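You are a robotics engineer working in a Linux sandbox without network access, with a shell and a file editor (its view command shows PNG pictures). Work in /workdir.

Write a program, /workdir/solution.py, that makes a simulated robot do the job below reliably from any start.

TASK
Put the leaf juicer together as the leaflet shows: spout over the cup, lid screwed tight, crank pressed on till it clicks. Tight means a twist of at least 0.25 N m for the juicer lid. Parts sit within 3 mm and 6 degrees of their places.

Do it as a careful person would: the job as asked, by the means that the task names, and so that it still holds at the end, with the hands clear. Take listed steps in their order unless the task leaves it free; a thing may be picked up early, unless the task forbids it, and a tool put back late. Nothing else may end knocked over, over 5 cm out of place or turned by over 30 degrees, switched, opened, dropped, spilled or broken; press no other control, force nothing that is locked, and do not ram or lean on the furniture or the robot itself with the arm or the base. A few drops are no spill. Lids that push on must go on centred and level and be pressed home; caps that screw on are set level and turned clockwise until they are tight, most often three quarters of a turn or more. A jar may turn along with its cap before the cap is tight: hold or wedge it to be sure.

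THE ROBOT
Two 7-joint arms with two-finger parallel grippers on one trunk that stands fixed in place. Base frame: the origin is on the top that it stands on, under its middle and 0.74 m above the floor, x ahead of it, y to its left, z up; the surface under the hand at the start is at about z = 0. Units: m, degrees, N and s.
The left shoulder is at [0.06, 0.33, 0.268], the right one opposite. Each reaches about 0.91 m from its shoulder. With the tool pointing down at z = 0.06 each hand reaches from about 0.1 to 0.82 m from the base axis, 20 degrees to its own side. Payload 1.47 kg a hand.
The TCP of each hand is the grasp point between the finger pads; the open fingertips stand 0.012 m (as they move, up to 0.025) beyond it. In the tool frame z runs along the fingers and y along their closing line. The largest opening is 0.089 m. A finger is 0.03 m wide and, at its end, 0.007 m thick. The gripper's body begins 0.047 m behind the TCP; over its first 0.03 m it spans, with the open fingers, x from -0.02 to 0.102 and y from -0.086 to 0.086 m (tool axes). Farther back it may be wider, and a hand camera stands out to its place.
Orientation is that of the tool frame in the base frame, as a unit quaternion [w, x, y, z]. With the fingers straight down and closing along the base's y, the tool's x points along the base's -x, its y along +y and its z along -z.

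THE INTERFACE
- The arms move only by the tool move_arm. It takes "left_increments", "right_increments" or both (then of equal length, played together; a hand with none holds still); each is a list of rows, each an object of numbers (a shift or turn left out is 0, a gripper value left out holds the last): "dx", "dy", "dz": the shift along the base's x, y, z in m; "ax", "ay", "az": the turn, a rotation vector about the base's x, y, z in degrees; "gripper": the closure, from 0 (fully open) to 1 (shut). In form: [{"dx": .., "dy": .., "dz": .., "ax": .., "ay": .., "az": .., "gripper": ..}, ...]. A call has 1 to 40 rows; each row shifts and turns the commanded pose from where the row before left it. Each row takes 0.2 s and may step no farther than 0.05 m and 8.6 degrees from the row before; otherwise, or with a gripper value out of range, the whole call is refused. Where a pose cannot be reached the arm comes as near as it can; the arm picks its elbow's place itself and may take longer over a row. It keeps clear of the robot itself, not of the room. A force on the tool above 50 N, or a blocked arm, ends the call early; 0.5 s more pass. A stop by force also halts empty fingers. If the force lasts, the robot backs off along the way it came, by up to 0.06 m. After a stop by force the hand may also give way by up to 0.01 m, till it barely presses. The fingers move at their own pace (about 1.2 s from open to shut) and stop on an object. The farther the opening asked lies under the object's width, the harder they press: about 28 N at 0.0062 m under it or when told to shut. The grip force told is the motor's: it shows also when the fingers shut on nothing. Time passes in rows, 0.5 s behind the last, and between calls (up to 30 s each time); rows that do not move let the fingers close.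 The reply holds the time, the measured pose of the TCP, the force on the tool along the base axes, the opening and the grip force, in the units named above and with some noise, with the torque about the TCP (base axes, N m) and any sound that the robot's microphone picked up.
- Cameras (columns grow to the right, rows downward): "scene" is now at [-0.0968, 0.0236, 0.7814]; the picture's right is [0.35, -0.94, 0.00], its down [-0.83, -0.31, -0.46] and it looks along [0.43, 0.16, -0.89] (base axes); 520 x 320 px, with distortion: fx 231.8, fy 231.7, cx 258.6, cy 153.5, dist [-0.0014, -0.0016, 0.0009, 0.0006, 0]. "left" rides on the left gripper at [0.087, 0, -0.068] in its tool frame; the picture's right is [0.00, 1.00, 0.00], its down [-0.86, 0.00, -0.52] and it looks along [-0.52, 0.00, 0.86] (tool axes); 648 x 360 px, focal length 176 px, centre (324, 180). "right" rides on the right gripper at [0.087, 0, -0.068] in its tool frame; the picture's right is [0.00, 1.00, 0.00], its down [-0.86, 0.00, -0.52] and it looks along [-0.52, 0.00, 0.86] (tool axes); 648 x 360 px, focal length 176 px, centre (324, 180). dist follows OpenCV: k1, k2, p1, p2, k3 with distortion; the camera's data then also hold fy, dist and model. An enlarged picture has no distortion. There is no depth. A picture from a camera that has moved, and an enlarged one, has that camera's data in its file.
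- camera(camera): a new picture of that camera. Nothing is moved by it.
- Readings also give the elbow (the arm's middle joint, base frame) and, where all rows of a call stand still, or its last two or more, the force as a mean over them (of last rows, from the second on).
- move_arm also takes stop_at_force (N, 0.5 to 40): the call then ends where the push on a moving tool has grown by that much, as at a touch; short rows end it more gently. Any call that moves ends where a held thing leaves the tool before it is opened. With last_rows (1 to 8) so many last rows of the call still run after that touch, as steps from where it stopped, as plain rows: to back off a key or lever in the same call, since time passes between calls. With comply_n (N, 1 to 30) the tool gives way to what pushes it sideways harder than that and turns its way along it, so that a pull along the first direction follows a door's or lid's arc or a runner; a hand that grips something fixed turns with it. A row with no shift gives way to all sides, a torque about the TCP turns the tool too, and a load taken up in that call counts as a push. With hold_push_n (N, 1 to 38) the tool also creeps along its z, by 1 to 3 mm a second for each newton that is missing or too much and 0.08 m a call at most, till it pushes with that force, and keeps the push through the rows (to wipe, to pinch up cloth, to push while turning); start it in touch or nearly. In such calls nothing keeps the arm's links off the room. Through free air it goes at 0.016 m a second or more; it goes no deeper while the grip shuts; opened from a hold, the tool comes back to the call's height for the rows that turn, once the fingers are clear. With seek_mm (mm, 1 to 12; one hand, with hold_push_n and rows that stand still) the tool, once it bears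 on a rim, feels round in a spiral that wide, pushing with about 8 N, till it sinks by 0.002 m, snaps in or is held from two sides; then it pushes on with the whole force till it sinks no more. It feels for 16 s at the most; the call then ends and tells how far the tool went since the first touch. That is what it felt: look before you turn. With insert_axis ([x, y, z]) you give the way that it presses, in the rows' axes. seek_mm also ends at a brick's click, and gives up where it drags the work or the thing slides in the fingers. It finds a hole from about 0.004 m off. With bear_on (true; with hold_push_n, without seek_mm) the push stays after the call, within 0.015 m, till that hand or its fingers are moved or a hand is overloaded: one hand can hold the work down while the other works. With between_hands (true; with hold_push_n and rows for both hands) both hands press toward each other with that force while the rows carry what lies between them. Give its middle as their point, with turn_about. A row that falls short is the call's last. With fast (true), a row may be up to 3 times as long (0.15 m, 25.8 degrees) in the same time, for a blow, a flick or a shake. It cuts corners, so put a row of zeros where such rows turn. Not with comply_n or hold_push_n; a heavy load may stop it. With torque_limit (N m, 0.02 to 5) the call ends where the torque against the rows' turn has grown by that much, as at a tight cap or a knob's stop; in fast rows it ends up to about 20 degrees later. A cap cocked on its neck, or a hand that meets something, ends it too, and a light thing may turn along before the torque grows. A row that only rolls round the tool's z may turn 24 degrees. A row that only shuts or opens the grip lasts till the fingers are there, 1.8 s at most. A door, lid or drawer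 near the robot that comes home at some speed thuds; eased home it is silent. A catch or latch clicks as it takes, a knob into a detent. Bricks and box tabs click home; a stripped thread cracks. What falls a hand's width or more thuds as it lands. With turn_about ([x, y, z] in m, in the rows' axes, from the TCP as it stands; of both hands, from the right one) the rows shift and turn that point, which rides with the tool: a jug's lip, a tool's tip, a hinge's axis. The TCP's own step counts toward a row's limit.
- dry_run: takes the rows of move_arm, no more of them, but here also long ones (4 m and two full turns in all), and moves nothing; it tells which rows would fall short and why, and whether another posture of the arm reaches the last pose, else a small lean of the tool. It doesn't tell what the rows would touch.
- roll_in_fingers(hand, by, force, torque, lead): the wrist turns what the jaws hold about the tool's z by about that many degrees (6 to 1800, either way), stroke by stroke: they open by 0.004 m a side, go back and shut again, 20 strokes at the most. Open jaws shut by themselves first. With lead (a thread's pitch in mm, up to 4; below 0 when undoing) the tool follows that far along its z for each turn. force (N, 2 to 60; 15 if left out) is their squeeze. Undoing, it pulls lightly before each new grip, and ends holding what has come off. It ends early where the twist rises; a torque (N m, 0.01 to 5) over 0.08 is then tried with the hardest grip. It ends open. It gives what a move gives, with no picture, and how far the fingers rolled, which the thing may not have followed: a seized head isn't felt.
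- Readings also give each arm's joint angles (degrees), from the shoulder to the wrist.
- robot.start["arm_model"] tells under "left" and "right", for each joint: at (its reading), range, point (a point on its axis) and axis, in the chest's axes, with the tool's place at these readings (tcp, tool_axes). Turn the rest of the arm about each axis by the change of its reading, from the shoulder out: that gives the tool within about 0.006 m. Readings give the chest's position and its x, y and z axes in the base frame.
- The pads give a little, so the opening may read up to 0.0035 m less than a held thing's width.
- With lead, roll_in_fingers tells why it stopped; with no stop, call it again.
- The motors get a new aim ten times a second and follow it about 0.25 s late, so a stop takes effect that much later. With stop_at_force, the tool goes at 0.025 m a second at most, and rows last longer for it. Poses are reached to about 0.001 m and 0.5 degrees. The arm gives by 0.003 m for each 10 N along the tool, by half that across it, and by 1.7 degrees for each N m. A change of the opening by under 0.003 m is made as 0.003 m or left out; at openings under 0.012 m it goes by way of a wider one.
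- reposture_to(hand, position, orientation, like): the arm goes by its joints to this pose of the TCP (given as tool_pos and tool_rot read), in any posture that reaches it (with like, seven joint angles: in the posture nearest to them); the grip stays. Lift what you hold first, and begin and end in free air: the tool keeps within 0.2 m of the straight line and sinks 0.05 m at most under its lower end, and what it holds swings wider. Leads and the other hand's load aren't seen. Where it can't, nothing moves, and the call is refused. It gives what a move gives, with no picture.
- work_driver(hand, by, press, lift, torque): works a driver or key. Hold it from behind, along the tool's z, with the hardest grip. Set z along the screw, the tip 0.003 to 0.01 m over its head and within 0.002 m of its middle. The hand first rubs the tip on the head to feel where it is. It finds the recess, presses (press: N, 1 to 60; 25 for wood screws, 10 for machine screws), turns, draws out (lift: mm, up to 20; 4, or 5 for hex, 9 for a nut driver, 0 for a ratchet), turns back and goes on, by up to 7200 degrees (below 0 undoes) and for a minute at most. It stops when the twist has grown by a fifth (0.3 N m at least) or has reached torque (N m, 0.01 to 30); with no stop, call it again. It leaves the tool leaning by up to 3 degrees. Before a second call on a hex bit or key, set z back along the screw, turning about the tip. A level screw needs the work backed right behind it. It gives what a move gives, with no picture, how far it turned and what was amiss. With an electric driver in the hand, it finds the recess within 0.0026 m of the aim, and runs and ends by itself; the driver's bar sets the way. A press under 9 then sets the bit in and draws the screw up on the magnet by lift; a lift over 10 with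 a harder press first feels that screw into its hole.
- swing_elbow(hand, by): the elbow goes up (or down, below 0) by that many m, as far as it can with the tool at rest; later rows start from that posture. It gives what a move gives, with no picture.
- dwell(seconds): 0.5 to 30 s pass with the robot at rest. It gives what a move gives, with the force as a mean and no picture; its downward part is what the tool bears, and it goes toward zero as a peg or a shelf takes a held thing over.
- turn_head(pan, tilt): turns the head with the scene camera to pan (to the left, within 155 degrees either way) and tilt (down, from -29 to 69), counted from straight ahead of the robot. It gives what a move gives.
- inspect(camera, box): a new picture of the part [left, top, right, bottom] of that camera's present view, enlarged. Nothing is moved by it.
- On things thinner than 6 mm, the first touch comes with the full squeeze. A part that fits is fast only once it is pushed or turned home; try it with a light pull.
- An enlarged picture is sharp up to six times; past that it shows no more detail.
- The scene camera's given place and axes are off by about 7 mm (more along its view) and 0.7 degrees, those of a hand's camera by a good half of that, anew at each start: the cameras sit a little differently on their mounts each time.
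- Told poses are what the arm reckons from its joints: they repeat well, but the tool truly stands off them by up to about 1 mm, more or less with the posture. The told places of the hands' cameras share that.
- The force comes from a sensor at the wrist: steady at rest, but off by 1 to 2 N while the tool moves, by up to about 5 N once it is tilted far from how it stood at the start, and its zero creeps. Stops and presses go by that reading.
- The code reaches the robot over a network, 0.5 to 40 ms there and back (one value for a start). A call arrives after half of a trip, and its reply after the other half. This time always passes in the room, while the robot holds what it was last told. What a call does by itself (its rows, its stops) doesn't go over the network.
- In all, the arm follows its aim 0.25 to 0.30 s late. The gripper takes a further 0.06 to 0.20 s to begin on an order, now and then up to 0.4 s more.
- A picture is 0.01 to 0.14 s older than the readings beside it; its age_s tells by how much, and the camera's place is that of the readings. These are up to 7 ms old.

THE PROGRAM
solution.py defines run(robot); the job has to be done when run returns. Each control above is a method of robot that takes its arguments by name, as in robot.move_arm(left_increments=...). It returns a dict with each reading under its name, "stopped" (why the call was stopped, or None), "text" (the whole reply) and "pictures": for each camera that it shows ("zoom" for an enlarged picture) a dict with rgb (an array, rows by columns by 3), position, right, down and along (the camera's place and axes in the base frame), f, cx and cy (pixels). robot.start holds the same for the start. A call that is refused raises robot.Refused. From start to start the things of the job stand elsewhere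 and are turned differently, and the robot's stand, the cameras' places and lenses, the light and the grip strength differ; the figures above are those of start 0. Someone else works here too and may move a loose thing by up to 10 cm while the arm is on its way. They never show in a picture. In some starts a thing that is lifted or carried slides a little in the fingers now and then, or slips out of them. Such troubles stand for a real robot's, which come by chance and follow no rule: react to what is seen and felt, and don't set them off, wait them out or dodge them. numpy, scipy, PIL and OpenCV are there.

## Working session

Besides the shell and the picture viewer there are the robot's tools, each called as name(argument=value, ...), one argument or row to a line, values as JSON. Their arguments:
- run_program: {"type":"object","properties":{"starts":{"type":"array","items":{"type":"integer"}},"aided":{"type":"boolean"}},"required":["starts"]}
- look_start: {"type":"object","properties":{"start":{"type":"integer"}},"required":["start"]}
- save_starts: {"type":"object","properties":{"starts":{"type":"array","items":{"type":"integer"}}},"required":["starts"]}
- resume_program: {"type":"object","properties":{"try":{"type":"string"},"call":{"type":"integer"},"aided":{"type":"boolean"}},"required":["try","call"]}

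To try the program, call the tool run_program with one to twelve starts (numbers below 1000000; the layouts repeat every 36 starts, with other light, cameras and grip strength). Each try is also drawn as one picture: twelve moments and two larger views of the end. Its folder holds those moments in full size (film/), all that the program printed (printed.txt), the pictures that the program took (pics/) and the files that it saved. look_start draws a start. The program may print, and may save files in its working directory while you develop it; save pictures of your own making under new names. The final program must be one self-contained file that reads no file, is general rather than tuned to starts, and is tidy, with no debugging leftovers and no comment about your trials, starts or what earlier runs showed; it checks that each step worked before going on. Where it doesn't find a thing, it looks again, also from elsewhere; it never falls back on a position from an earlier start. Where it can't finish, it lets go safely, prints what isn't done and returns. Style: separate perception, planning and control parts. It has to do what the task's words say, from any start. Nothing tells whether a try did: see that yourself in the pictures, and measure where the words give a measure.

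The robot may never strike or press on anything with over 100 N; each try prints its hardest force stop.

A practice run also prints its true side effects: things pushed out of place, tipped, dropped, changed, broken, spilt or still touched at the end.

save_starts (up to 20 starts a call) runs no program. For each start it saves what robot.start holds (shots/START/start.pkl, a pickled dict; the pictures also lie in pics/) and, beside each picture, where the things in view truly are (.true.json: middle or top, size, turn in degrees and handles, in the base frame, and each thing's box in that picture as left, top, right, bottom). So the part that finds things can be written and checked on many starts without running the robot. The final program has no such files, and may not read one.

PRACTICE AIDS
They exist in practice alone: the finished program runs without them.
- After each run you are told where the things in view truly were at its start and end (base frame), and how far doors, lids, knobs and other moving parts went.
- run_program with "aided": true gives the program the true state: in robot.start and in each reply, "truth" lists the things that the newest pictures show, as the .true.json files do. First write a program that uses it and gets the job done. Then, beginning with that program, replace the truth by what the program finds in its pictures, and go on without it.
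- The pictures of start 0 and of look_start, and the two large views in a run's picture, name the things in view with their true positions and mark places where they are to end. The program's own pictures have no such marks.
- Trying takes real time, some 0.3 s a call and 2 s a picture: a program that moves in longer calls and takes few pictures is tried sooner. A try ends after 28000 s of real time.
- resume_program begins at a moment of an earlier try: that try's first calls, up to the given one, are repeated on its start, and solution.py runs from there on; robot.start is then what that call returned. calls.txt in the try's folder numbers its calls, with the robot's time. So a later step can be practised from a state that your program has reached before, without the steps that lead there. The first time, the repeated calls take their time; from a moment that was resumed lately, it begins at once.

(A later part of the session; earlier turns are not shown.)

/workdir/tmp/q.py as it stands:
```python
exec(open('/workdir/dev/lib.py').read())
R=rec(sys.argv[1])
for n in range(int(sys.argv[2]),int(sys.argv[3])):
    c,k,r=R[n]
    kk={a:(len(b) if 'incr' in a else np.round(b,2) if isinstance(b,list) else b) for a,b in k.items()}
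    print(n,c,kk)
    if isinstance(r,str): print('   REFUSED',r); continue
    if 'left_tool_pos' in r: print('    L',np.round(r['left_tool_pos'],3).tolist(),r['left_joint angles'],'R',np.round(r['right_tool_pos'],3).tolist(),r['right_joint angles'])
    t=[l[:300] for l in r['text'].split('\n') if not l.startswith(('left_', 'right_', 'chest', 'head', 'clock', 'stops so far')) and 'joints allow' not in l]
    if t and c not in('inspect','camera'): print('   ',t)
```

```bash
cd /workdir; ls; cat dev/build.sh; dev/t 039_start94 270 290 | cut -c1-260
```

```text
backup
dev
pics
runs
shots
solution.py
src
start0
tmp
#!/bin/sh
# build.sh [final|drop|askew]
cd /workdir
case "$1" in
 final) cat src/*.py > solution.py;;
 "") cat src/*.py dev/trace.py dev/rec.py > solution.py;;
 *) cat src/*.py dev/trace.py dev/rec.py dev/$1.py > solution.py;;
esac
python3 -c "import ast;ast.parse(open('/workdir/solution.py').read())"; wc -l solution.py
[271]   load auger agr 0.83 v0.9 d [ 0.2  0.1 -0.7] [ 0.1 -0.5 -0.3] [ -20.6 -123.9  144.8] yaw 0 tilt 0.6
[272]    reply reposture_to {'hand': 'left'} ['heard: thud', 'stopped (left hand): the held thing left the tool; the commanded pose is now the measured one']
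[272] !! Trouble: the auger slipped out of the fingers.
[275]   go right 1 [-110.   23.    0.   64.   -0.   92.  135.] off 3
[276]   go left 1 [ 90.  -7.   0. 103.  -0.  84.  65.] off 4
[279] identify left auger [ -91.9 -102.7] -> ('auger', '[ -41.1 -120.3   17.6] yaw -109 tilt 90.0') (aug 90 0.77) 
[279] plan auger left pitch -25 0 seat cost 5.6 (4.1 0.4) 0.3s
[281]   go left 1 [ 30.  -7.   0. 103.  -0.  84.   0.] off 1
[282]   go right 1 [-70.  23.   0.  64.  -0.  92. 135.] off 1
[284] !!    [refused] reposture_to it found no way there; nothing moved
[285] !! Trouble: the left arm was stopped on its way.
[286] plan auger right pitch -25 0 seat cost 8.3 (5.3 0.4) 2.0s
[288]   go left 1 [ 69. -25.  16.  70. -11.  79.  39.] off 2
```

```bash
cd /workdir; python3 tmp/q.py 039_start94 282 287 | cut -c1-400
```

```text
282 reposture_to {'hand': 'right', 'position': array([ 0.26, -0.88,  0.36]), 'orientation': array([ 0.  ,  0.22,  0.98, -0.  ]), 'like': array([-70.  ,  23.46,   0.  ,  64.3 ,  -0.  ,  92.24, 135.01])}
    L [0.441, 0.11, 0.36] [30.6, -7.4, -0.6, 103.4, 0.0, 83.8, 0.2] R [0.259, -0.874, 0.36] [-69.1, 23.0, -1.3, 65.0, 0.5, 91.8, 134.6]
283 reposture_to {'hand': 'left', 'position': array([ 0.22, -0.15,  0.53]), 'orientation': array([ 0.12,  0.93, -0.31,  0.18]), 'like': array([71.5 , -4.6 ,  3.8 , 80.75, -9.26, 80.95, 37.85])}
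    L [0.224, -0.152, 0.527] [66.7, -4.6, 8.2, 80.6, -8.8, 81.2, 37.6] R [0.257, -0.875, 0.36] [-69.3, 23.1, -1.3, 64.9, 0.6, 91.9, 134.7]
284 reposture_to {'hand': 'left', 'position': array([-0.14, -0.14,  0.71]), 'orientation': array([ 0.4 ,  0.85, -0.32,  0.1 ]), 'like': array([112.4 ,  -1.91,   8.21,  58.21, -18.42,  78.1 ,  75.5 ])}
   REFUSED it found no way there; nothing moved
285 move_arm {'left_increments': 16}
    L [0.006, -0.187, 0.634] [75.8, -3.8, 24.6, 68.2, -12.6, 78.4, 59.2] R [0.257, -0.875, 0.36] [-69.3, 23.0, -1.3, 65.0, 0.6, 91.9, 134.7]
    ["left hand out of reach, approached as far as the arm can: row 10 (row 10: the arm would meet the robot's body; short by 0.013 m and 1.0 degrees)"]
286 move_arm {'left_increments': 1}
    L [0.006, -0.187, 0.634] [75.8, -3.6, 24.6, 68.0, -12.7, 78.5, 59.2] R [0.257, -0.875, 0.36] [-69.3, 23.0, -1.3, 65.0, 0.6, 91.9, 134.7]
```

```bash
cd /workdir; cp -r src backup/src_v8; dev/build.sh final; awk 'length>120' solution.py | wc -l; grep -n -i -E "trace|debug|truth|open\(|pickle|start [0-9]|run [0-9]|trial" solution.py | head -20; python3 -m pyflakes solution.py 2>/dev/null | head; cp solution.py backup/solution_040.py; df -h /workdir | tail -1; du -sh runs
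```

```text
2734 solution.py
0
/dev/vda        252G   11G   71G  13% /
8.8G	runs
```

run_program(
  starts=[95,96,97,98,99,100,101,102],
)

```text
start 95: the program ran to its end; ended at 808 s after 556 calls; force stops 0; side effects: none; picture: runs/040_start95/film.png
truly, at the start (base frame, m): juice cup middle [0.084, 0.089, 0.026], turned 50.0 degrees; foam sieve middle [0.163, 0.006, 0.012], turned -34.0 degrees; spouted bowl middle [0.424, 0.367, 0.035], turned 98.0 degrees; strainer basket middle [0.269, 0.542, 0.031], turned 136.0 degrees; seal ring middle [0.216, 0.333, 0.005], turned 119.0 degrees; juicer auger middle [0.271, 0.056, 0.053], turned -57.0 degrees; juicer lid middle [0.189, -0.147, 0.022], turned 46.0 degrees; juicer crank middle [-0.076, -0.106, 0.011], turned -130.0 degrees; juicer leaflet middle [0.576, 0.018, 0.133], turned -129.0 degrees
truly, at the end (base frame, m): juice cup middle [0.211, 0.156, 0.038], turned -100.0 degrees; foam sieve middle [0.21, 0.155, 0.062], turned -33.0 degrees; spouted bowl middle [0.246, 0.191, 0.113], turned -134.0 degrees; juicer lid middle [0.257, 0.203, 0.157], turned 83.0 degrees; juicer crank middle [0.234, 0.179, 0.211], turned -134.0 degrees; juicer leaflet middle [0.576, 0.018, 0.133], turned -129.0 degrees
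Trouble: the cup isn't under the hand.
Trouble: the bowl slipped out of the fingers.
Trouble: the auger slipped out of the fingers.
The juicer is put together.

start 96: the program ran to its end; ended at 686 s after 497 calls; force stops 0; side effects: none; picture: runs/040_start96/film.png
truly, at the start (base frame, m): juice cup middle [0.28, -0.521, 0.026], turned -137.0 degrees; foam sieve middle [0.48, -0.487, 0.012], turned -48.0 degrees; spouted bowl middle [0.46, -0.319, 0.035], turned -146.0 degrees; strainer basket middle [0.164, -0.239, 0.031], turned -152.0 degrees; seal ring middle [0.408, -0.194, 0.005], turned 24.0 degrees; juicer auger middle [0.081, -0.053, 0.053], turned -14.0 degrees; juicer lid middle [0.377, -0.58, 0.022], turned 82.0 degrees; juicer crank middle [0.611, -0.4, 0.011], turned 142.0 degrees; juicer leaflet middle [0.595, -0.052, 0.133], turned -38.0 degrees
truly, at the end (base frame, m): juice cup middle [0.339, -0.355, 0.038], turned -1.0 degrees; foam sieve middle [0.339, -0.356, 0.062], turned 34.0 degrees; spouted bowl middle [0.304, -0.32, 0.113], turned -43.0 degrees; seal ring middle [0.292, -0.309, 0.153], turned -62.0 degrees; juicer auger middle [0.292, -0.31, 0.152], turned -86.0 degrees; juicer lid middle [0.292, -0.309, 0.157], turned -21.0 degrees; juicer crank middle [0.099, -0.249, 0.021], turned -173.0 degrees
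Trouble: the sieve slipped out of the fingers.
Trouble: the lid slipped out of the fingers.
Trouble: the crank slipped out of the fingers.
Trouble: neither hand can bring the crank to its place.
Trouble: neither hand can bring the crank to its place.
Trouble: neither hand can bring the crank to its place.
Trouble: neither hand can bring the crank to its place.
Trouble: neither hand can bring the crank to its place.
Trouble: neither hand can bring the crank to its place.
Giving up: neither hand can bring the crank to its place. Not done: put in the crank, press home the crank.

start 97: the program ran to its end; ended at 698 s after 489 calls; force stops 0; side effects: none; picture: runs/040_start97/film.png
truly, at the start (base frame, m): juice cup middle [0.086, -0.077, 0.026], turned -17.0 degrees; foam sieve middle [0.287, 0.001, 0.012], turned -146.0 degrees; spouted bowl middle [0.369, 0.077, 0.035], turned 11.0 degrees; strainer basket middle [0.208, 0.365, 0.031], turned 0.0 degrees; seal ring middle [0.25, 0.437, 0.005], turned 118.0 degrees; juicer auger middle [0.596, 0.417, 0.053], turned 76.0 degrees; juicer lid middle [0.129, 0.124, 0.022], turned -12.0 degrees; juicer crank middle [0.45, 0.207, 0.011], turned -36.0 degrees; juicer leaflet middle [0.628, 0.057, 0.133], turned -127.0 degrees
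truly, at the end (base frame, m): juice cup middle [0.281, 0.227, 0.038], turned -106.0 degrees; foam sieve middle [0.281, 0.228, 0.062], turned -110.0 degrees; spouted bowl middle [0.317, 0.262, 0.113], turned -136.0 degrees; juicer auger middle [0.328, 0.273, 0.152], turned 60.0 degrees; juicer lid middle [0.328, 0.274, 0.157], turned -42.0 degrees; juicer crank middle [0.303, 0.249, 0.211], turned -135.0 degrees; juicer leaflet middle [0.628, 0.057, 0.133], turned -127.0 degrees
Trouble: the cup isn't where it was.
Trouble: the sieve slipped out of the fingers.
The juicer is put together.

start 98: the program ran to its end; ended at 670 s after 482 calls; force stops 0; side effects: none; picture: runs/040_start98/film.png
truly, at the start (base frame, m): juice cup middle [0.449, 0.346, 0.026], turned -7.0 degrees; foam sieve middle [0.059, 0.137, 0.012], turned 107.0 degrees; spouted bowl middle [0.458, 0.633, 0.035], turned 68.0 degrees; strainer basket middle [0.54, 0.574, 0.031], turned -174.0 degrees; seal ring middle [0.428, 0.455, 0.005], turned 113.0 degrees; juicer auger middle [0.51, 0.175, 0.053], turned 68.0 degrees; juicer lid middle [0.194, 0.301, 0.022], turned -120.0 degrees; juicer crank middle [0.206, 0.097, 0.011], turned -6.0 degrees; juicer leaflet middle [0.599, 0.009, 0.133], turned -136.0 degrees
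truly, at the end (base frame, m): juice cup middle [0.281, 0.226, 0.038], turned -111.0 degrees; foam sieve middle [0.28, 0.227, 0.062], turned -57.0 degrees; spouted bowl middle [0.317, 0.262, 0.113], turned -135.0 degrees; juicer auger middle [0.328, 0.273, 0.152], turned 68.0 degrees; juicer lid middle [0.328, 0.273, 0.157], turned -144.0 degrees; juicer crank middle [0.305, 0.249, 0.211], turned -134.0 degrees
Trouble: the sieve isn't under the hand.
The juicer is put together.

start 99: the program ran to its end; ended at 857 s after 608 calls; force stops 0; side effects: none; picture: runs/040_start99/film.png
truly, at the start (base frame, m): juice cup middle [0.119, -0.211, 0.026], turned -173.0 degrees; foam sieve middle [0.259, -0.511, 0.012], turned 41.0 degrees; spouted bowl middle [0.307, 0.165, 0.035], turned 109.0 degrees; strainer basket middle [0.142, 0.182, 0.031], turned -19.0 degrees; seal ring middle [0.117, -0.028, 0.005], turned -15.0 degrees; juicer auger middle [0.365, -0.185, 0.053], turned 19.0 degrees; juicer lid middle [0.281, -0.382, 0.022], turned 159.0 degrees; juicer crank middle [0.387, -0.561, 0.011], turned -179.0 degrees; juicer leaflet middle [0.631, -0.216, 0.133], turned -79.0 degrees
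truly, at the end (base frame, m): juice cup middle [0.238, -0.241, 0.038], turned 67.0 degrees; foam sieve middle [0.237, -0.242, 0.062], turned -124.0 degrees; spouted bowl middle [0.238, -0.19, 0.113], turned -90.0 degrees; juicer auger middle [0.239, -0.174, 0.152], turned 5.0 degrees; juicer lid middle [0.238, -0.174, 0.157], turned -158.0 degrees; juicer crank middle [0.239, -0.207, 0.211], turned -90.0 degrees
Trouble: the cup doesn't sit in the fingers as it should.
Trouble: the crank slipped out of the fingers.
Trouble: the crank slipped out of the fingers.
Trouble: the crank slipped out of the fingers.
The juicer is put together.

start 100: the program ran to its end; ended at 706 s after 490 calls; force stops 0; side effects: none; picture: runs/040_start100/film.png
truly, at the start (base frame, m): juice cup middle [0.272, 0.07, 0.026], turned -31.0 degrees; foam sieve middle [0.252, -0.191, 0.012], turned 63.0 degrees; spouted bowl middle [0.196, 0.274, 0.035], turned 58.0 degrees; strainer basket middle [0.288, 0.429, 0.031], turned -42.0 degrees; seal ring middle [0.146, 0.135, 0.005], turned -177.0 degrees; juicer auger middle [0.091, -0.08, 0.053], turned -73.0 degrees; juicer lid middle [0.226, -0.432, 0.022], turned 90.0 degrees; juicer crank middle [0.213, -0.342, 0.011], turned 35.0 degrees; juicer leaflet middle [0.512, -0.157, 0.133], turned -104.0 degrees
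truly, at the end (base frame, m): juice cup middle [0.188, -0.091, 0.038], turned -137.0 degrees; foam sieve middle [0.188, -0.091, 0.062], turned -177.0 degrees; spouted bowl middle [0.189, -0.04, 0.113], turned -90.0 degrees; strainer basket middle [0.189, -0.024, 0.127], turned -29.0 degrees; seal ring middle [0.189, -0.024, 0.153], turned 153.0 degrees; juicer auger middle [0.189, -0.025, 0.152], turned -88.0 degrees; juicer lid middle [0.189, -0.025, 0.157], turned 19.0 degrees; juicer crank middle [0.189, -0.06, 0.211], turned -89.0 degrees; juicer leaflet middle [0.512, -0.157, 0.133], turned -104.0 degrees
Trouble: the cup isn't under the hand.
The juicer is put together.

start 101: the program ran to its end; ended at 807 s after 566 calls; force stops 0; side effects: none; picture: runs/040_start101/film.png
truly, at the start (base frame, m): juice cup middle [0.137, 0.033, 0.026], turned -6.0 degrees; foam sieve middle [0.202, 0.317, 0.012], turned -76.0 degrees; spouted bowl middle [0.455, 0.463, 0.035], turned -38.0 degrees; strainer basket middle [0.538, 0.415, 0.031], turned -61.0 degrees; seal ring middle [0.523, 0.252, 0.005], turned 143.0 degrees; juicer auger middle [0.708, 0.591, 0.053], turned -126.0 degrees; juicer lid middle [0.345, 0.107, 0.022], turned -65.0 degrees; juicer crank middle [0.446, 0.201, 0.011], turned 110.0 degrees; juicer leaflet middle [0.592, 0.081, 0.133], turned -127.0 degrees
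truly, at the end (base frame, m): juice cup middle [0.28, 0.226, 0.038], turned 8.0 degrees; foam sieve middle [0.28, 0.226, 0.062], turned -151.0 degrees; spouted bowl middle [0.317, 0.262, 0.113], turned -135.0 degrees; juicer auger middle [0.329, 0.273, 0.152], turned -31.0 degrees; juicer lid middle [0.328, 0.274, 0.157], turned -55.0 degrees; juicer crank middle [0.305, 0.25, 0.211], turned -135.0 degrees; juicer leaflet middle [0.592, 0.081, 0.133], turned -127.0 degrees
Trouble: the bowl slipped out of the fingers.
Trouble: the spout isn't where it seemed to be.
Trouble: the spout isn't where it seemed to be.
Trouble: the bowl slipped out of the fingers.
Trouble: the auger slipped out of the fingers.
The juicer is put together.

start 102: the program ran to its end; ended at 795 s after 565 calls; force stops 0; side effects: none; picture: runs/040_start102/film.png
truly, at the start (base frame, m): juice cup middle [0.297, 0.12, 0.026], turned -16.0 degrees; foam sieve middle [0.087, 0.134, 0.012], turned -136.0 degrees; spouted bowl middle [0.038, 0.541, 0.035], turned 126.0 degrees; strainer basket middle [0.36, 0.609, 0.031], turned -109.0 degrees; seal ring middle [0.095, 0.708, 0.005], turned 110.0 degrees; juicer auger middle [0.378, 0.507, 0.053], turned -18.0 degrees; juicer lid middle [0.093, -0.066, 0.022], turned -91.0 degrees; juicer crank middle [0.385, 0.401, 0.011], turned 36.0 degrees; juicer leaflet middle [0.59, 0.269, 0.133], turned -86.0 degrees
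truly, at the end (base frame, m): juice cup middle [0.238, 0.259, 0.038], turned -122.0 degrees; foam sieve middle [0.238, 0.259, 0.062], turned -107.0 degrees; spouted bowl middle [0.239, 0.308, 0.113], turned -89.0 degrees; juicer auger middle [0.239, 0.324, 0.152], turned -62.0 degrees; juicer lid middle [0.238, 0.324, 0.157], turned -27.0 degrees; juicer crank middle [0.239, 0.291, 0.211], turned -90.0 degrees; juicer leaflet middle [0.59, 0.269, 0.133], turned -86.0 degrees
Trouble: the cup slipped out of the fingers.
Trouble: the sieve isn't under the hand.
Trouble: the bowl slipped out of the fingers.
Trouble: the bowl slipped out of the fingers.
Trouble: the auger slipped out of the fingers.
The juicer is put together.
```

View /workdir/runs/040_start96/film.png

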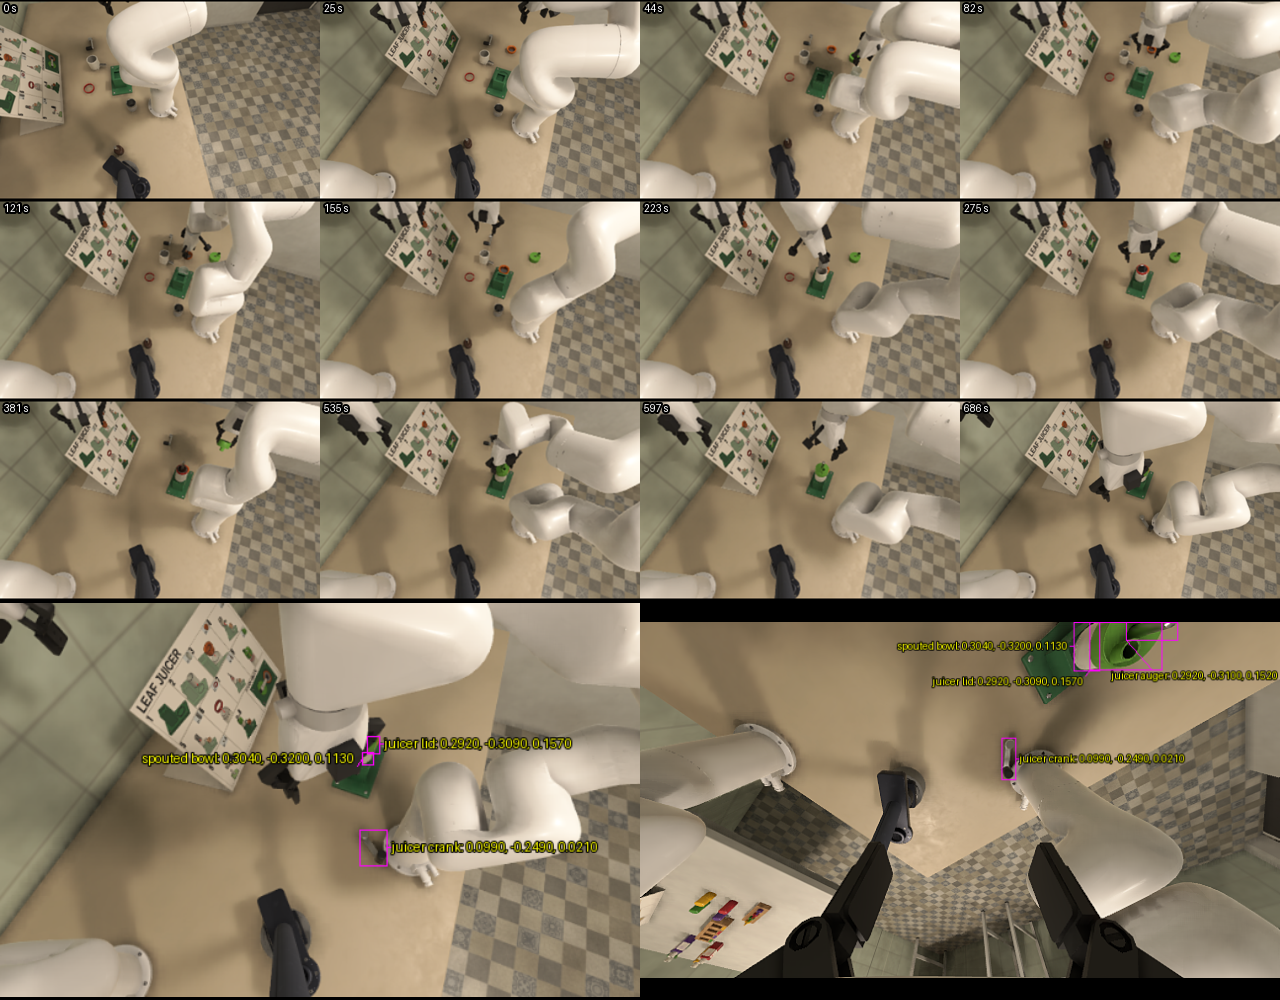

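```bash
cd /workdir; ls runs/040_start96 runs/040_start96/film; ls runs/040_start96/pics | tail -30; tail -50 runs/040_start96/calls.txt | cut -c1-220
```

```text
runs/040_start96:
calls.txt
film
film.png
pics
printed.txt
solution.py

runs/040_start96/film:
00_0s.png
01_25s.png
02_44s.png
03_82s.png
04_121s.png
05_155s.png
06_223s.png
07_275s.png
08_381s.png
09_535s.png
10_597s.png
11_686s.png
486_zoom.json
486_zoom.png
491_zoom.json
491_zoom.png
497_zoom.json
497_zoom.png
522_right.json
522_right.png
523_zoom.json
523_zoom.png
526_right.json
526_right.png
527_zoom.json
527_zoom.png
531_right.json
531_right.png
532_zoom.json
532_zoom.png
535_right.json
535_right.png
536_zoom.json
536_zoom.png
539_right.json
539_right.png
540_zoom.json
540_zoom.png
543_right.json
543_right.png
544_zoom.json
544_zoom.png
447 617.0 s move_arm
448 618.4 s move_arm
449 620.9 s move_arm
450 621.9 s dwell
451 621.9 s inspect
452 624.1 s reposture_to
453 625.0 s reposture_to
454 625.9 s reposture_to
455 626.7 s reposture_to
456 627.6 s reposture_to
457 628.5 s reposture_to
458 629.5 s reposture_to
459 630.5 s reposture_to
460 631.4 s reposture_to
461 632.2 s reposture_to
462 633.1 s reposture_to
463 634.0 s reposture_to
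464 634.9 s reposture_to
465 635.7 s reposture_to
466 636.7 s reposture_to
467 637.7 s reposture_to
468 638.5 s reposture_to
469 639.4 s reposture_to
470 640.5 s reposture_to
471 641.6 s move_arm
472 643.7 s move_arm
473 645.1 s reposture_to
474 646.1 s dwell
475 646.1 s camera
476 647.4 s inspect
477 654.1 s reposture_to
478 655.1 s dwell
479 655.1 s camera
480 656.2 s inspect
481 661.8 s reposture_to
482 662.8 s dwell
483 662.8 s camera
484 663.8 s inspect
485 668.9 s reposture_to
486 669.9 s dwell
487 669.9 s camera
488 670.9 s inspect
489 676.3 s reposture_to
490 677.3 s dwell
491 677.3 s camera
492 678.4 s inspect
493 683.9 s reposture_to
494 684.9 s dwell
495 684.9 s camera
496 685.8 s inspect
```

```bash
cd /workdir; cat src/55_grasps.py
```

```text
# ======================================================================================
# Planning: which hand takes a part how, and where to
# ======================================================================================

class OutOfReach(Trouble):
    """No way is known to get a part from where it lies into the juicer."""

    weight = 2


@dataclasses.dataclass
class Site:
    """A pose of the tool that an arm can come straight down to or, in the air, along its fingers."""

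    tool: np.ndarray
    entry: np.ndarray        # the pose at which the straight way begins
    postures: np.ndarray     # from there to the site
    cost: float


@dataclasses.dataclass
class Move:
    """One carry of a part: into the juicer or, if it has to be turned up or passed on, to a spot on the table.

    With shut fingers for its grip, it is a push from the first site to the second.
    """

    part: Thing
    side: str
    grip: Grip
    hold: np.ndarray      # the tool's pose in the part's frame
    pick: Site
    drop: Site = None
    target: np.ndarray = None
    seats: bool = False
    cost: float = 0.0
    giver: "Move" = None  # the other hand's move that brings the part, if it is taken over in the air

    @property
    def first(self):
        return self.giver or self


EASY = 7          # a cost up to which no better way is sought
HARD = 20         # and one beyond which it is better to make room round the part first
PUSH = 0.045      # how far a part is pushed to that end
BACK_OFF = 0.1    # how far apart the hands stand before and after they meet


def cheapest(moves):
    return min(filter(None, moves), key=lambda move: move.cost, default=None)


def shortfall(values, ample, least):
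    """A cost that is 0 for ample values, nears 1 as they shrink and is endless below the least."""
    return np.where(values < least, np.inf, np.maximum(0, 1 - values / ample) ** 2)


class Planner:
    def __init__(self, world, airspace):
        self.world, self.airspace = world, airspace
        self.spoilt = []     # sides and tool poses at which something has gone wrong

    def next_move(self, part):
        """The first move of the cheapest way to get a part into the juicer, which may be to make room round it."""
        place = self.world.places[part]
        best = self.first_carry(part, place)
        if best is None or best.cost > HARD:
            best = cheapest([best, *self.clearings(part, place), *self.pushes(part, place)])
        if best is None:
            raise OutOfReach(f"neither hand can bring the {part.name} to its place")
        return best

    def first_carry(self, part, place):
        """The first of the carries that bring a part from this pose into the juicer most easily, if any do."""
        best = None
        for stops, passed in ((0, False), (1, False), (0, True), (1, True), (2, False)):
            best = cheapest([best, self.best_move(part, place, stops, passed)])
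            if best and best.cost < EASY * (1 + stops + passed):
                break
        return best

    def best_move(self, part, place, stops, passed=False):
        """The first carry of the cheapest way with so many stops on the table; at the last the part stands upright."""
        if passed and tilt_of(place) < 45:
            return None
        picks = self.picks(part, place, part.grips + part.other_grips if stops or passed else part.grips)
        if passed:
            picks = self.takeovers(part, picks)
        if stops == 0:
            return cheapest(self.fittings(part, picks))
        options = []
        rests = [rest for rest in part.rest_poses if (tilt_of(rest) < 1) == (stops == 1)]
        for move in self.stagings(part, picks, rests):
            onward = self.best_move(part, move.target, stops - 1)
            if onward:
                options.append(dataclasses.replace(move, cost=move.cost + onward.cost + 3))
                if onward.cost < EASY * stops or len(options) == 3:
                    break
        return cheapest(options)

    def way_down(self, move):
        """The rest of a carry that puts the part in the fingers down on the table."""
        best = cheapest(self.stagings(move.part, [move], move.part.rest_poses))
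        if best is None:
            raise Trouble(f"there is no place to put the {move.part.name} down")
        return best

    def handling(self, part, grips):
        """The cheapest way to get the fingers onto a part in the juicer."""
        best = cheapest(self.picks(part, self.world.places.get(part, self.world.seat(part)), grips))
        if best is None:
            raise OutOfReach(f"neither hand can get at the {part.name}")
        return best

    def picks(self, part, place, grips):
        """All ways to take up a part that lies at this pose."""
        moves, ignored = [], [part, *self.in_line(place)]
        for grip in grips:
            holds = np.array([grip.hold(bearing) for bearing in grip.bearings])
            holds = holds[handy(place @ holds)]
            if not grip.aside:
                holds = np.array([hold for hold in holds if slips_round(part, place, hold, grip.coming)])
            for side in SIDES if len(holds) else ():
                sites = self.sites(side, grip.coming, place @ holds, self.lift(part, place), ignored)
                moves += [Move(part, side, grip, hold, site,
                               cost=site.cost + 0.5 * effort(site.postures[0] - self.world.postures[side]))
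                          for hold, site in zip(holds, sites) if site]
        return moves

    def clearings(self, part, place):
        """Carries that take a part's loose neighbours out of the way."""
        places, skin, moves = self.world.places, apply(place, part.shape.skin), []
        for thing in self.world.loose_parts():
            if thing in places and thing is not part and thing.shape.gap(places[thing], skin).min() < 0.025:
                picks = self.picks(thing, places[thing], thing.grips + thing.other_grips)
                moves += self.stagings(thing, picks, thing.rest_poses)
        return [dataclasses.replace(move, cost=move.cost + HARD) for move in moves]

    def pushes(self, part, place):
        """Ways to slide a part away from what hems it in, each with the cost of what is left to do after it."""
        world, moves = self.world, []
        ways = flat_pose(0, 0, 0, np.arange(0, 360, 20))[:, :3, 0]
        ends = world.middle(part) + PUSH * ways
        rooms = room_at(apply(place, part.shape.skin) + np.linspace(0, PUSH, 6)[:, None, None, None] * ways[:, None],
                        world.things(without=[part]) + world.stands() + [(WALLS, world.table)]).min(2)
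        free = (rooms.min(0) > min(rooms[0, 0], 0) - MM) & world.on_table(ends, 0.03)
        merits = self.convenience(part, ends)[0]
        for way, merit in zip(ways[free], merits[free]):
            if move := self.push_along(part, place, way):
                onward, rolling = self.first_carry(part, pose(PUSH * way) @ place), abs(np.cross(way, place[:3, 2])[2])
                move.cost += EASY + 5 * rolling + (onward.cost if onward else 2 * HARD + 20 * (merits.max() - merit))
                moves.append(move)
        return moves

    def push_along(self, part, place, way):
        """The easiest way to slide a part in a direction with shut fingers behind it or inside it, if there is one."""
        skin, lift, moves = apply(place, part.shape.skin), self.lift(part, place), []
        heights = np.maximum([self.world.middle(part)[2] - 0.012, skin[:, 2].max() - 0.01], 3 * MM)
        for side, height in itertools.product(SIDES, heights):
            upper = skin[skin[:, 2] > height] * (1, 1, 0)
            centre = (upper.min(0) + upper.max(0)) / 2
            hollow = length(upper - centre).min() > 0.018
            back = 0 if hollow else ((centre - upper) @ way).max() + 0.02
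            tools = pose(centre - back * way + height * Z_AXIS) @ fingertip_poses(way)
            starts = self.sites(side, 0, tools, lift, [part] if hollow else [])
            if any(starts):
                halves, stops = (self.sites(side, 0, pose(far * way) @ tools, lift, [part])
                                 for far in (PUSH / 2, PUSH + 0.01))
                moves += [Move(part, side, SHUT_FINGERS, None, start, stop, cost=start.cost + stop.cost)
                          for start, half, stop in zip(starts, halves, stops) if start and half and stop]
        return cheapest(moves)

    def takeovers(self, part, picks):
        """For the picks of a part that isn't upright, how the other hand can take it by its top in the air."""
        grip, moves = part.grips[0], []
        holds = np.array([grip.hold(bearing) for bearing in grip.bearings])
        hands = apply(holds, gripper(round(WIDEST / MM)).skin)
        meetings = {side: list(filter(None, self.midair_sites(side, self.meeting_poses(side))))
                    for side in SIDES if picks}
        for (giver, _), alike in itertools.groupby(picks, lambda pick: (pick.side, pick.grip)):
            pick, taker = cheapest(alike), other(giver)
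            rooms = gripper(round(pick.grip.width)).gap(pick.hold, hands).min(1)
            for hold in holds[rooms > max(4 * MM, rooms.max() - 0.5 * MM)][:2] if meetings[taker] else ():
                tools = np.array([site.tool for site in meetings[taker]]) @ inverse(hold) @ pick.hold
                moves.append(cheapest(
                    Move(part, taker, grip, hold, taking, giver=dataclasses.replace(pick, drop=giving),
                         cost=pick.cost + giving.cost + taking.cost + 3)
                    for taking, giving in zip(meetings[taker], self.midair_sites(giver, tools)) if giving))
        return sorted(filter(None, moves), key=lambda move: move.side)

    def meeting_poses(self, side):
        """Poses of a tool high over the table in which it points level toward the other arm's side."""
        x, y, z, heading, roll = grid([0.25, 0.38, 0.5], np.linspace(-0.3, 0.3, 5), [0.22, 0.3],
                                      [-30, 0, 30], range(0, 360, 90)).T
        tools = (flat_pose(x, y, z, heading - 90 * self.world.arms[side].outward) @ turn(Y_AXIS, 90)
                 @ flat_pose(0, 0, 0, roll))
        return tools[self.world.on_table(tools[:, :3, 3], 0.15)]

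    def fittings(self, part, picks):
        """Those picks that can go on into the juicer, each with where it ends."""
        seat = self.world.seat(part)
        moves = []
        for (side, _), alike in itertools.groupby(picks, lambda pick: (pick.side, pick.grip)):
            alike = sorted(alike, key=lambda pick: pick.cost)[:None if part.keyed else 1]
            yaws = [0] if part.keyed else range(0, 360, 15)
            pairs = [(pick, seat @ turn(Z_AXIS, yaw)) for pick in alike for yaw in yaws]
            moves += self.carries(side, part, pairs, seats=True)
        return moves

    def stagings(self, part, picks, rests):
        """The cheapest few carries to a free spot on the table, no two to the same spot and way of lying."""
        targets = [(spot, yaw) for spot in self.free_spots(part) for yaw in range(0, 360, 30)]
        moves = []
        for rest in rests:
            centred = pose(-apply(rest, part.shape.middle) * (1, 1, 0)) @ rest
            found = []
            for (side, _), alike in itertools.groupby(picks, lambda pick: (pick.side, pick.grip)):
                pick = cheapest([pick for pick in alike if handy((rest @ pick.hold)[None])[0]])
                if pick and targets:
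                    pairs = [(pick, flat_pose(*spot, yaw) @ centred) for spot, yaw in targets]
                    found += self.carries(side, part, pairs, seats=False)
            by_spot = collections.defaultdict(list)
            for move in found:
                by_spot[tuple(np.round(apply(move.target, part.shape.middle), 3))].append(move)
            moves += [dataclasses.replace(move, cost=move.cost + (tilt_of(rest) > 1))
                      for move in map(cheapest, by_spot.values())]
        return sorted(moves, key=lambda move: move.cost)[:6]

    def carries(self, side, part, pairs, seats):
        """Moves for pairs of a pick and a target, as far as the arm can set the part down there."""
        tools = np.array([target @ pick.hold for pick, target in pairs])
        grip = pairs[0][0].grip
        lift = max(self.lift(part, target) for _, target in pairs)
        sites = self.sites(side, grip.leaving, tools, lift, [part, *self.in_line(pairs[0][1])])
        return [dataclasses.replace(pick, drop=site, target=target, seats=seats,
                                    cost=pick.cost + site.cost + 0.3 * effort(site.postures[0] - pick.pick.postures[0]))
                for (pick, target), site in zip(pairs, sites) if site]

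    def free_spots(self, part):
        """A few clear spots on the table, those first that both arms reach with ease."""
        points = self.world.table_points(0.025, 0.1, 0.02)
        points = points[points[:, 0] > 0.12]
        merits, room = self.convenience(part, points)
        return [(x, y, 0) for x, y, _ in peaks(points, merits * (room > 0.065), 0.12, 6, 0)]

    def convenience(self, part, points):
        """How well these points would suit a part, and how much room there is round each."""
        room = room_at(points, self.world.things(without=[part]) + self.world.stands() + [(WALLS, self.world.table)])
        reaches = np.array([length(points[:, :2] - arm.shoulder[:2]) for arm in self.world.arms.values()])
        awkward = np.maximum(0, abs(reaches - 0.45) - 0.12)
        return 1 + 3 * np.minimum(room, 0.13) - awkward.sum(0) - 2 * awkward.min(0), room

    def in_line(self, place):
        """The fitted parts that a part at this pose is in or on."""
        return [thing for thing in self.world.fitted
                if tilt_of(place) < 15 and length((self.world.places[thing] - place)[:2, 3]) < 8 * MM]

    def lift(self, part, place):
        """How far a part has to rise from this pose to pass over everything near it."""
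        tops = [apply(frame, thing.shape.skin)[:, 2].max() for thing, frame in self.world.places.items()
                if thing in self.world.fitted and np.linalg.norm((frame - place)[:2, 3]) < 0.13]
        return max(tops + [LOW_THINGS]) + MARGIN + 0.005 + part.shape.radius - apply(place, part.shape.middle)[2]

    def way_out(self, side):
        """The shift that takes the part in the fingers out of the leaflet's open side, if it lies in there."""
        world, frame = self.world, self.world.places[leaflet]
        skin = apply(world.load_pose(side), world.loads[side][0].shape.skin)
        outward = frame[:3, 0] * np.sign(frame[:3, 0] @ (skin[0] - frame[:3, 3]))
        shifts = np.arange(0, 0.1, 0.005)[:, None] * outward
        return shifts[np.argmax(UNDER_LEAFLET.gap(frame, skin + shifts[:, None]).min(1) > 0)]

    def sites(self, side, opening_mm, tools, lift, ignored):
        """For each tool pose a site, or None where the hand or the arm can't get there."""
        arm, sites = self.world.arms[side], [None] * len(tools)
        wrists = np.linalg.norm(tools[:, :3, 3] - 0.25 * tools[:, :3, 2] - arm.shoulder, axis=1)
        costs = np.where(handy(tools) & (wrists < 0.74), (180 - tilt_of(tools)) / 60, np.inf)
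        for tool in (tool for hand, tool in self.spoilt if hand == side):
            costs += (length(tools[:, :3, 3] - tool[:3, 3]) < 0.05) * (1.5 + 3 * (abs(tools - tool).max((1, 2)) < 0.4))
        solids = self.world.things(without=ignored) + [(WALLS, self.world.table)]
        chosen = np.flatnonzero(np.isfinite(costs))
        if len(chosen):
            costs[chosen] += 4 * shortfall(self.hand_room(opening_mm, tools[chosen], solids), 0.02, 2 * MM)
        for swivel in (0, 35, -35, 70, -70):
            chosen = [index for index, site in enumerate(sites)
                      if (site.cost if site else np.inf) > costs[index] + 0.5 + abs(swivel) / 100]
            if not chosen:
                break
            postures, hardship = self.descents(side, opening_mm * MM, tools[chosen], lift, swivel, solids)
            for index, stages, cost in zip(chosen, postures.swapaxes(0, 1), costs[chosen] + hardship):
                if cost < (sites[index].cost if sites[index] else np.inf):
                    sites[index] = Site(tools[index], shift(z=lift) @ tools[index], stages, cost)
        return sites

    def hand_room(self, opening_mm, tools, solids):
        """The least room that the hand has on its way down to each of these poses."""
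        hand = gripper(round(opening_mm))
        near = [(shape, frame) for shape, frame in solids + self.world.keep_outs()
                if shape.gap(frame, tools[:, :3, 3]).min() < 0.2]
        room = np.where(apply(tools, hand.skin)[..., 2].min(1) > 0.5 * MM, 0.1, -1)
        centres, radii = hand_balls(opening_mm * MM)
        for rise, (shape, frame) in itertools.product((0, 0.03, 0.07), near):
            raised = shift(z=rise) @ tools
            close = (room > 0) & ((shape.gap(frame, apply(raised, centres)) - radii).min(1) < 0.02)
            if close.any():
                room[close] = np.minimum(room[close], shape.gap(frame, apply(raised[close], hand.skin)).min(1))
        return room

    def descents(self, side, opening, tools, lift, swivel, solids):
        """The postures over, halfway down to and at each tool pose, and how hard these are on the arm."""
        arm = self.world.arms[side]
        stages = [arm.postures(shift(z=lift) @ tools, swivel)]
        for rise in (lift / 2, 0):
            stages.append(arm.solve(shift(z=rise) @ tools, stages[-1][0], 6))
        postures, solved = map(np.array, zip(*stages))
        centres, radii, links = self.airspace.balls(side, postures.reshape(-1, 7), opening)
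        bare = links < 8
        large = [(shape, frame) for shape, frame in solids if shape.radius > 0.1]
        rooms = np.c_[self.airspace.rooms(centres[:, bare], radii[bare], links[bare], large),
                      (centres[:, bare, 2] - radii[bare]).min(1)].min(1).reshape(3, -1).min(0)
        rooms = np.minimum(rooms, self.airspace.rooms(centres[:len(tools)], radii, links, large).min(1))
        beside = self.airspace.room_beside(side, centres, radii).reshape(3, -1).min(0)
        costs = (abs(swivel) / 100 + 3 * arm.past_mast(postures[0]) + strain(arm, postures)
                 + 4 * shortfall(rooms, 0.05, 0.008) + 3 * shortfall(beside, 0.08, 0.012))
        return postures, np.where(solved.all(0), costs, np.inf)

    def midair_sites(self, side, tools):
        """For each tool pose in the air a site, or None where the arm can't get there."""
        arm = self.world.arms[side]
        stages = [arm.postures(tools @ shift(z=-BACK_OFF), 0)]
        stages.append(arm.solve(tools, stages[0][0]))
        postures, solved = map(np.array, zip(*stages))
        rooms = self.airspace.flight_rooms(*self.airspace.balls(side, postures.reshape(-1, 7), WIDEST),
                                           self.airspace.tall_things()).min(1).reshape(2, -1).min(0)
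        costs = strain(arm, postures) + 4 * shortfall(rooms, 0.06, MARGIN) + 4 * tools[:, 2, 3]
        return [Site(tool, tool @ shift(z=-BACK_OFF), stages, cost) if cost < np.inf else None
                for tool, stages, cost in zip(tools, postures.swapaxes(0, 1), np.where(solved.all(0), costs, np.inf))]

    def free_roll(self, side, longest):
        """The ends of a span of turns about the fingers, from the present pose, in which the hand meets nothing."""
        world, angles = self.world, np.arange(-longest, longest + 1, 10)
        arm = world.arms[side]
        postures = world.postures[side] + np.radians(angles)[:, None] * arm.roll_turn
        solids = (world.things(without=[base, *PARTS]) + [(WALLS, world.table)]
                  + [self.airspace.wrapped(other(side), world.postures[other(side)][None])])
        rooms = self.airspace.rooms(*self.airspace.balls(side, postures), solids).min(1)
        slacks = arm.slack(postures)
        blocked = angles[(rooms < min(0.015, rooms[angles == 0][0] - MM)) | (slacks < min(12, slacks[angles == 0][0]))]
        low = blocked[blocked < 0].max(initial=-longest - 10) + 10
        high = blocked[blocked > 0].min(initial=longest + 10) - 10
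        span = min(longest, high - low)
        start = np.clip(-span / 2, low, high - span)
        return start, start + span


def fingertip_poses(way):
    """Poses of a tool that has its shut fingertips at the origin, square to a level direction."""
    headings = flat_pose(0, 0, 0, np.degrees(np.arctan2(way[1], way[0])) + np.arange(0, 360, 90))
    return np.vstack([headings @ turn(Y_AXIS, pitch) @ TOOL_DOWN @ shift(z=-fingertip(0)) for pitch in (*UPRIGHT, 45)])


def slips_round(part, place, hold, opening_mm):
    """Whether the open hand can come straight down to a hold without touching the part."""
    hand, tools = gripper(round(opening_mm)), flat_pose(0, 0, np.array([0, 0.015, 0.03, 0.05])) @ place @ hold
    return (part.shape.gap(place, apply(tools, hand.skin)).min() > 2.5 * MM
            and hand.gap(np.eye(4), apply(np.linalg.solve(tools, place), part.shape.skin)).min() > 2.5 * MM)


def strain(arm, postures):
    """How hard some stages of postures are on the arm: near a stop, stretched out, or with a straight wrist."""
    return (2 * shortfall(arm.slack(postures).min(0), 20, 2)
            + 3 * shortfall(np.degrees(postures[..., 3]).min(0), 60, 25)
            + shortfall(abs(np.degrees(postures[..., 5])).min(0), 20, 5))


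def handy(tools):
    """Whether the fingers point down or slant, closing level, with the camera not underneath."""
    return (tools[:, 2, 2] < -0.35) & (abs(tools[:, 2, 1]) < 0.15) & (tools[:, 2, 0] > -0.5)
```

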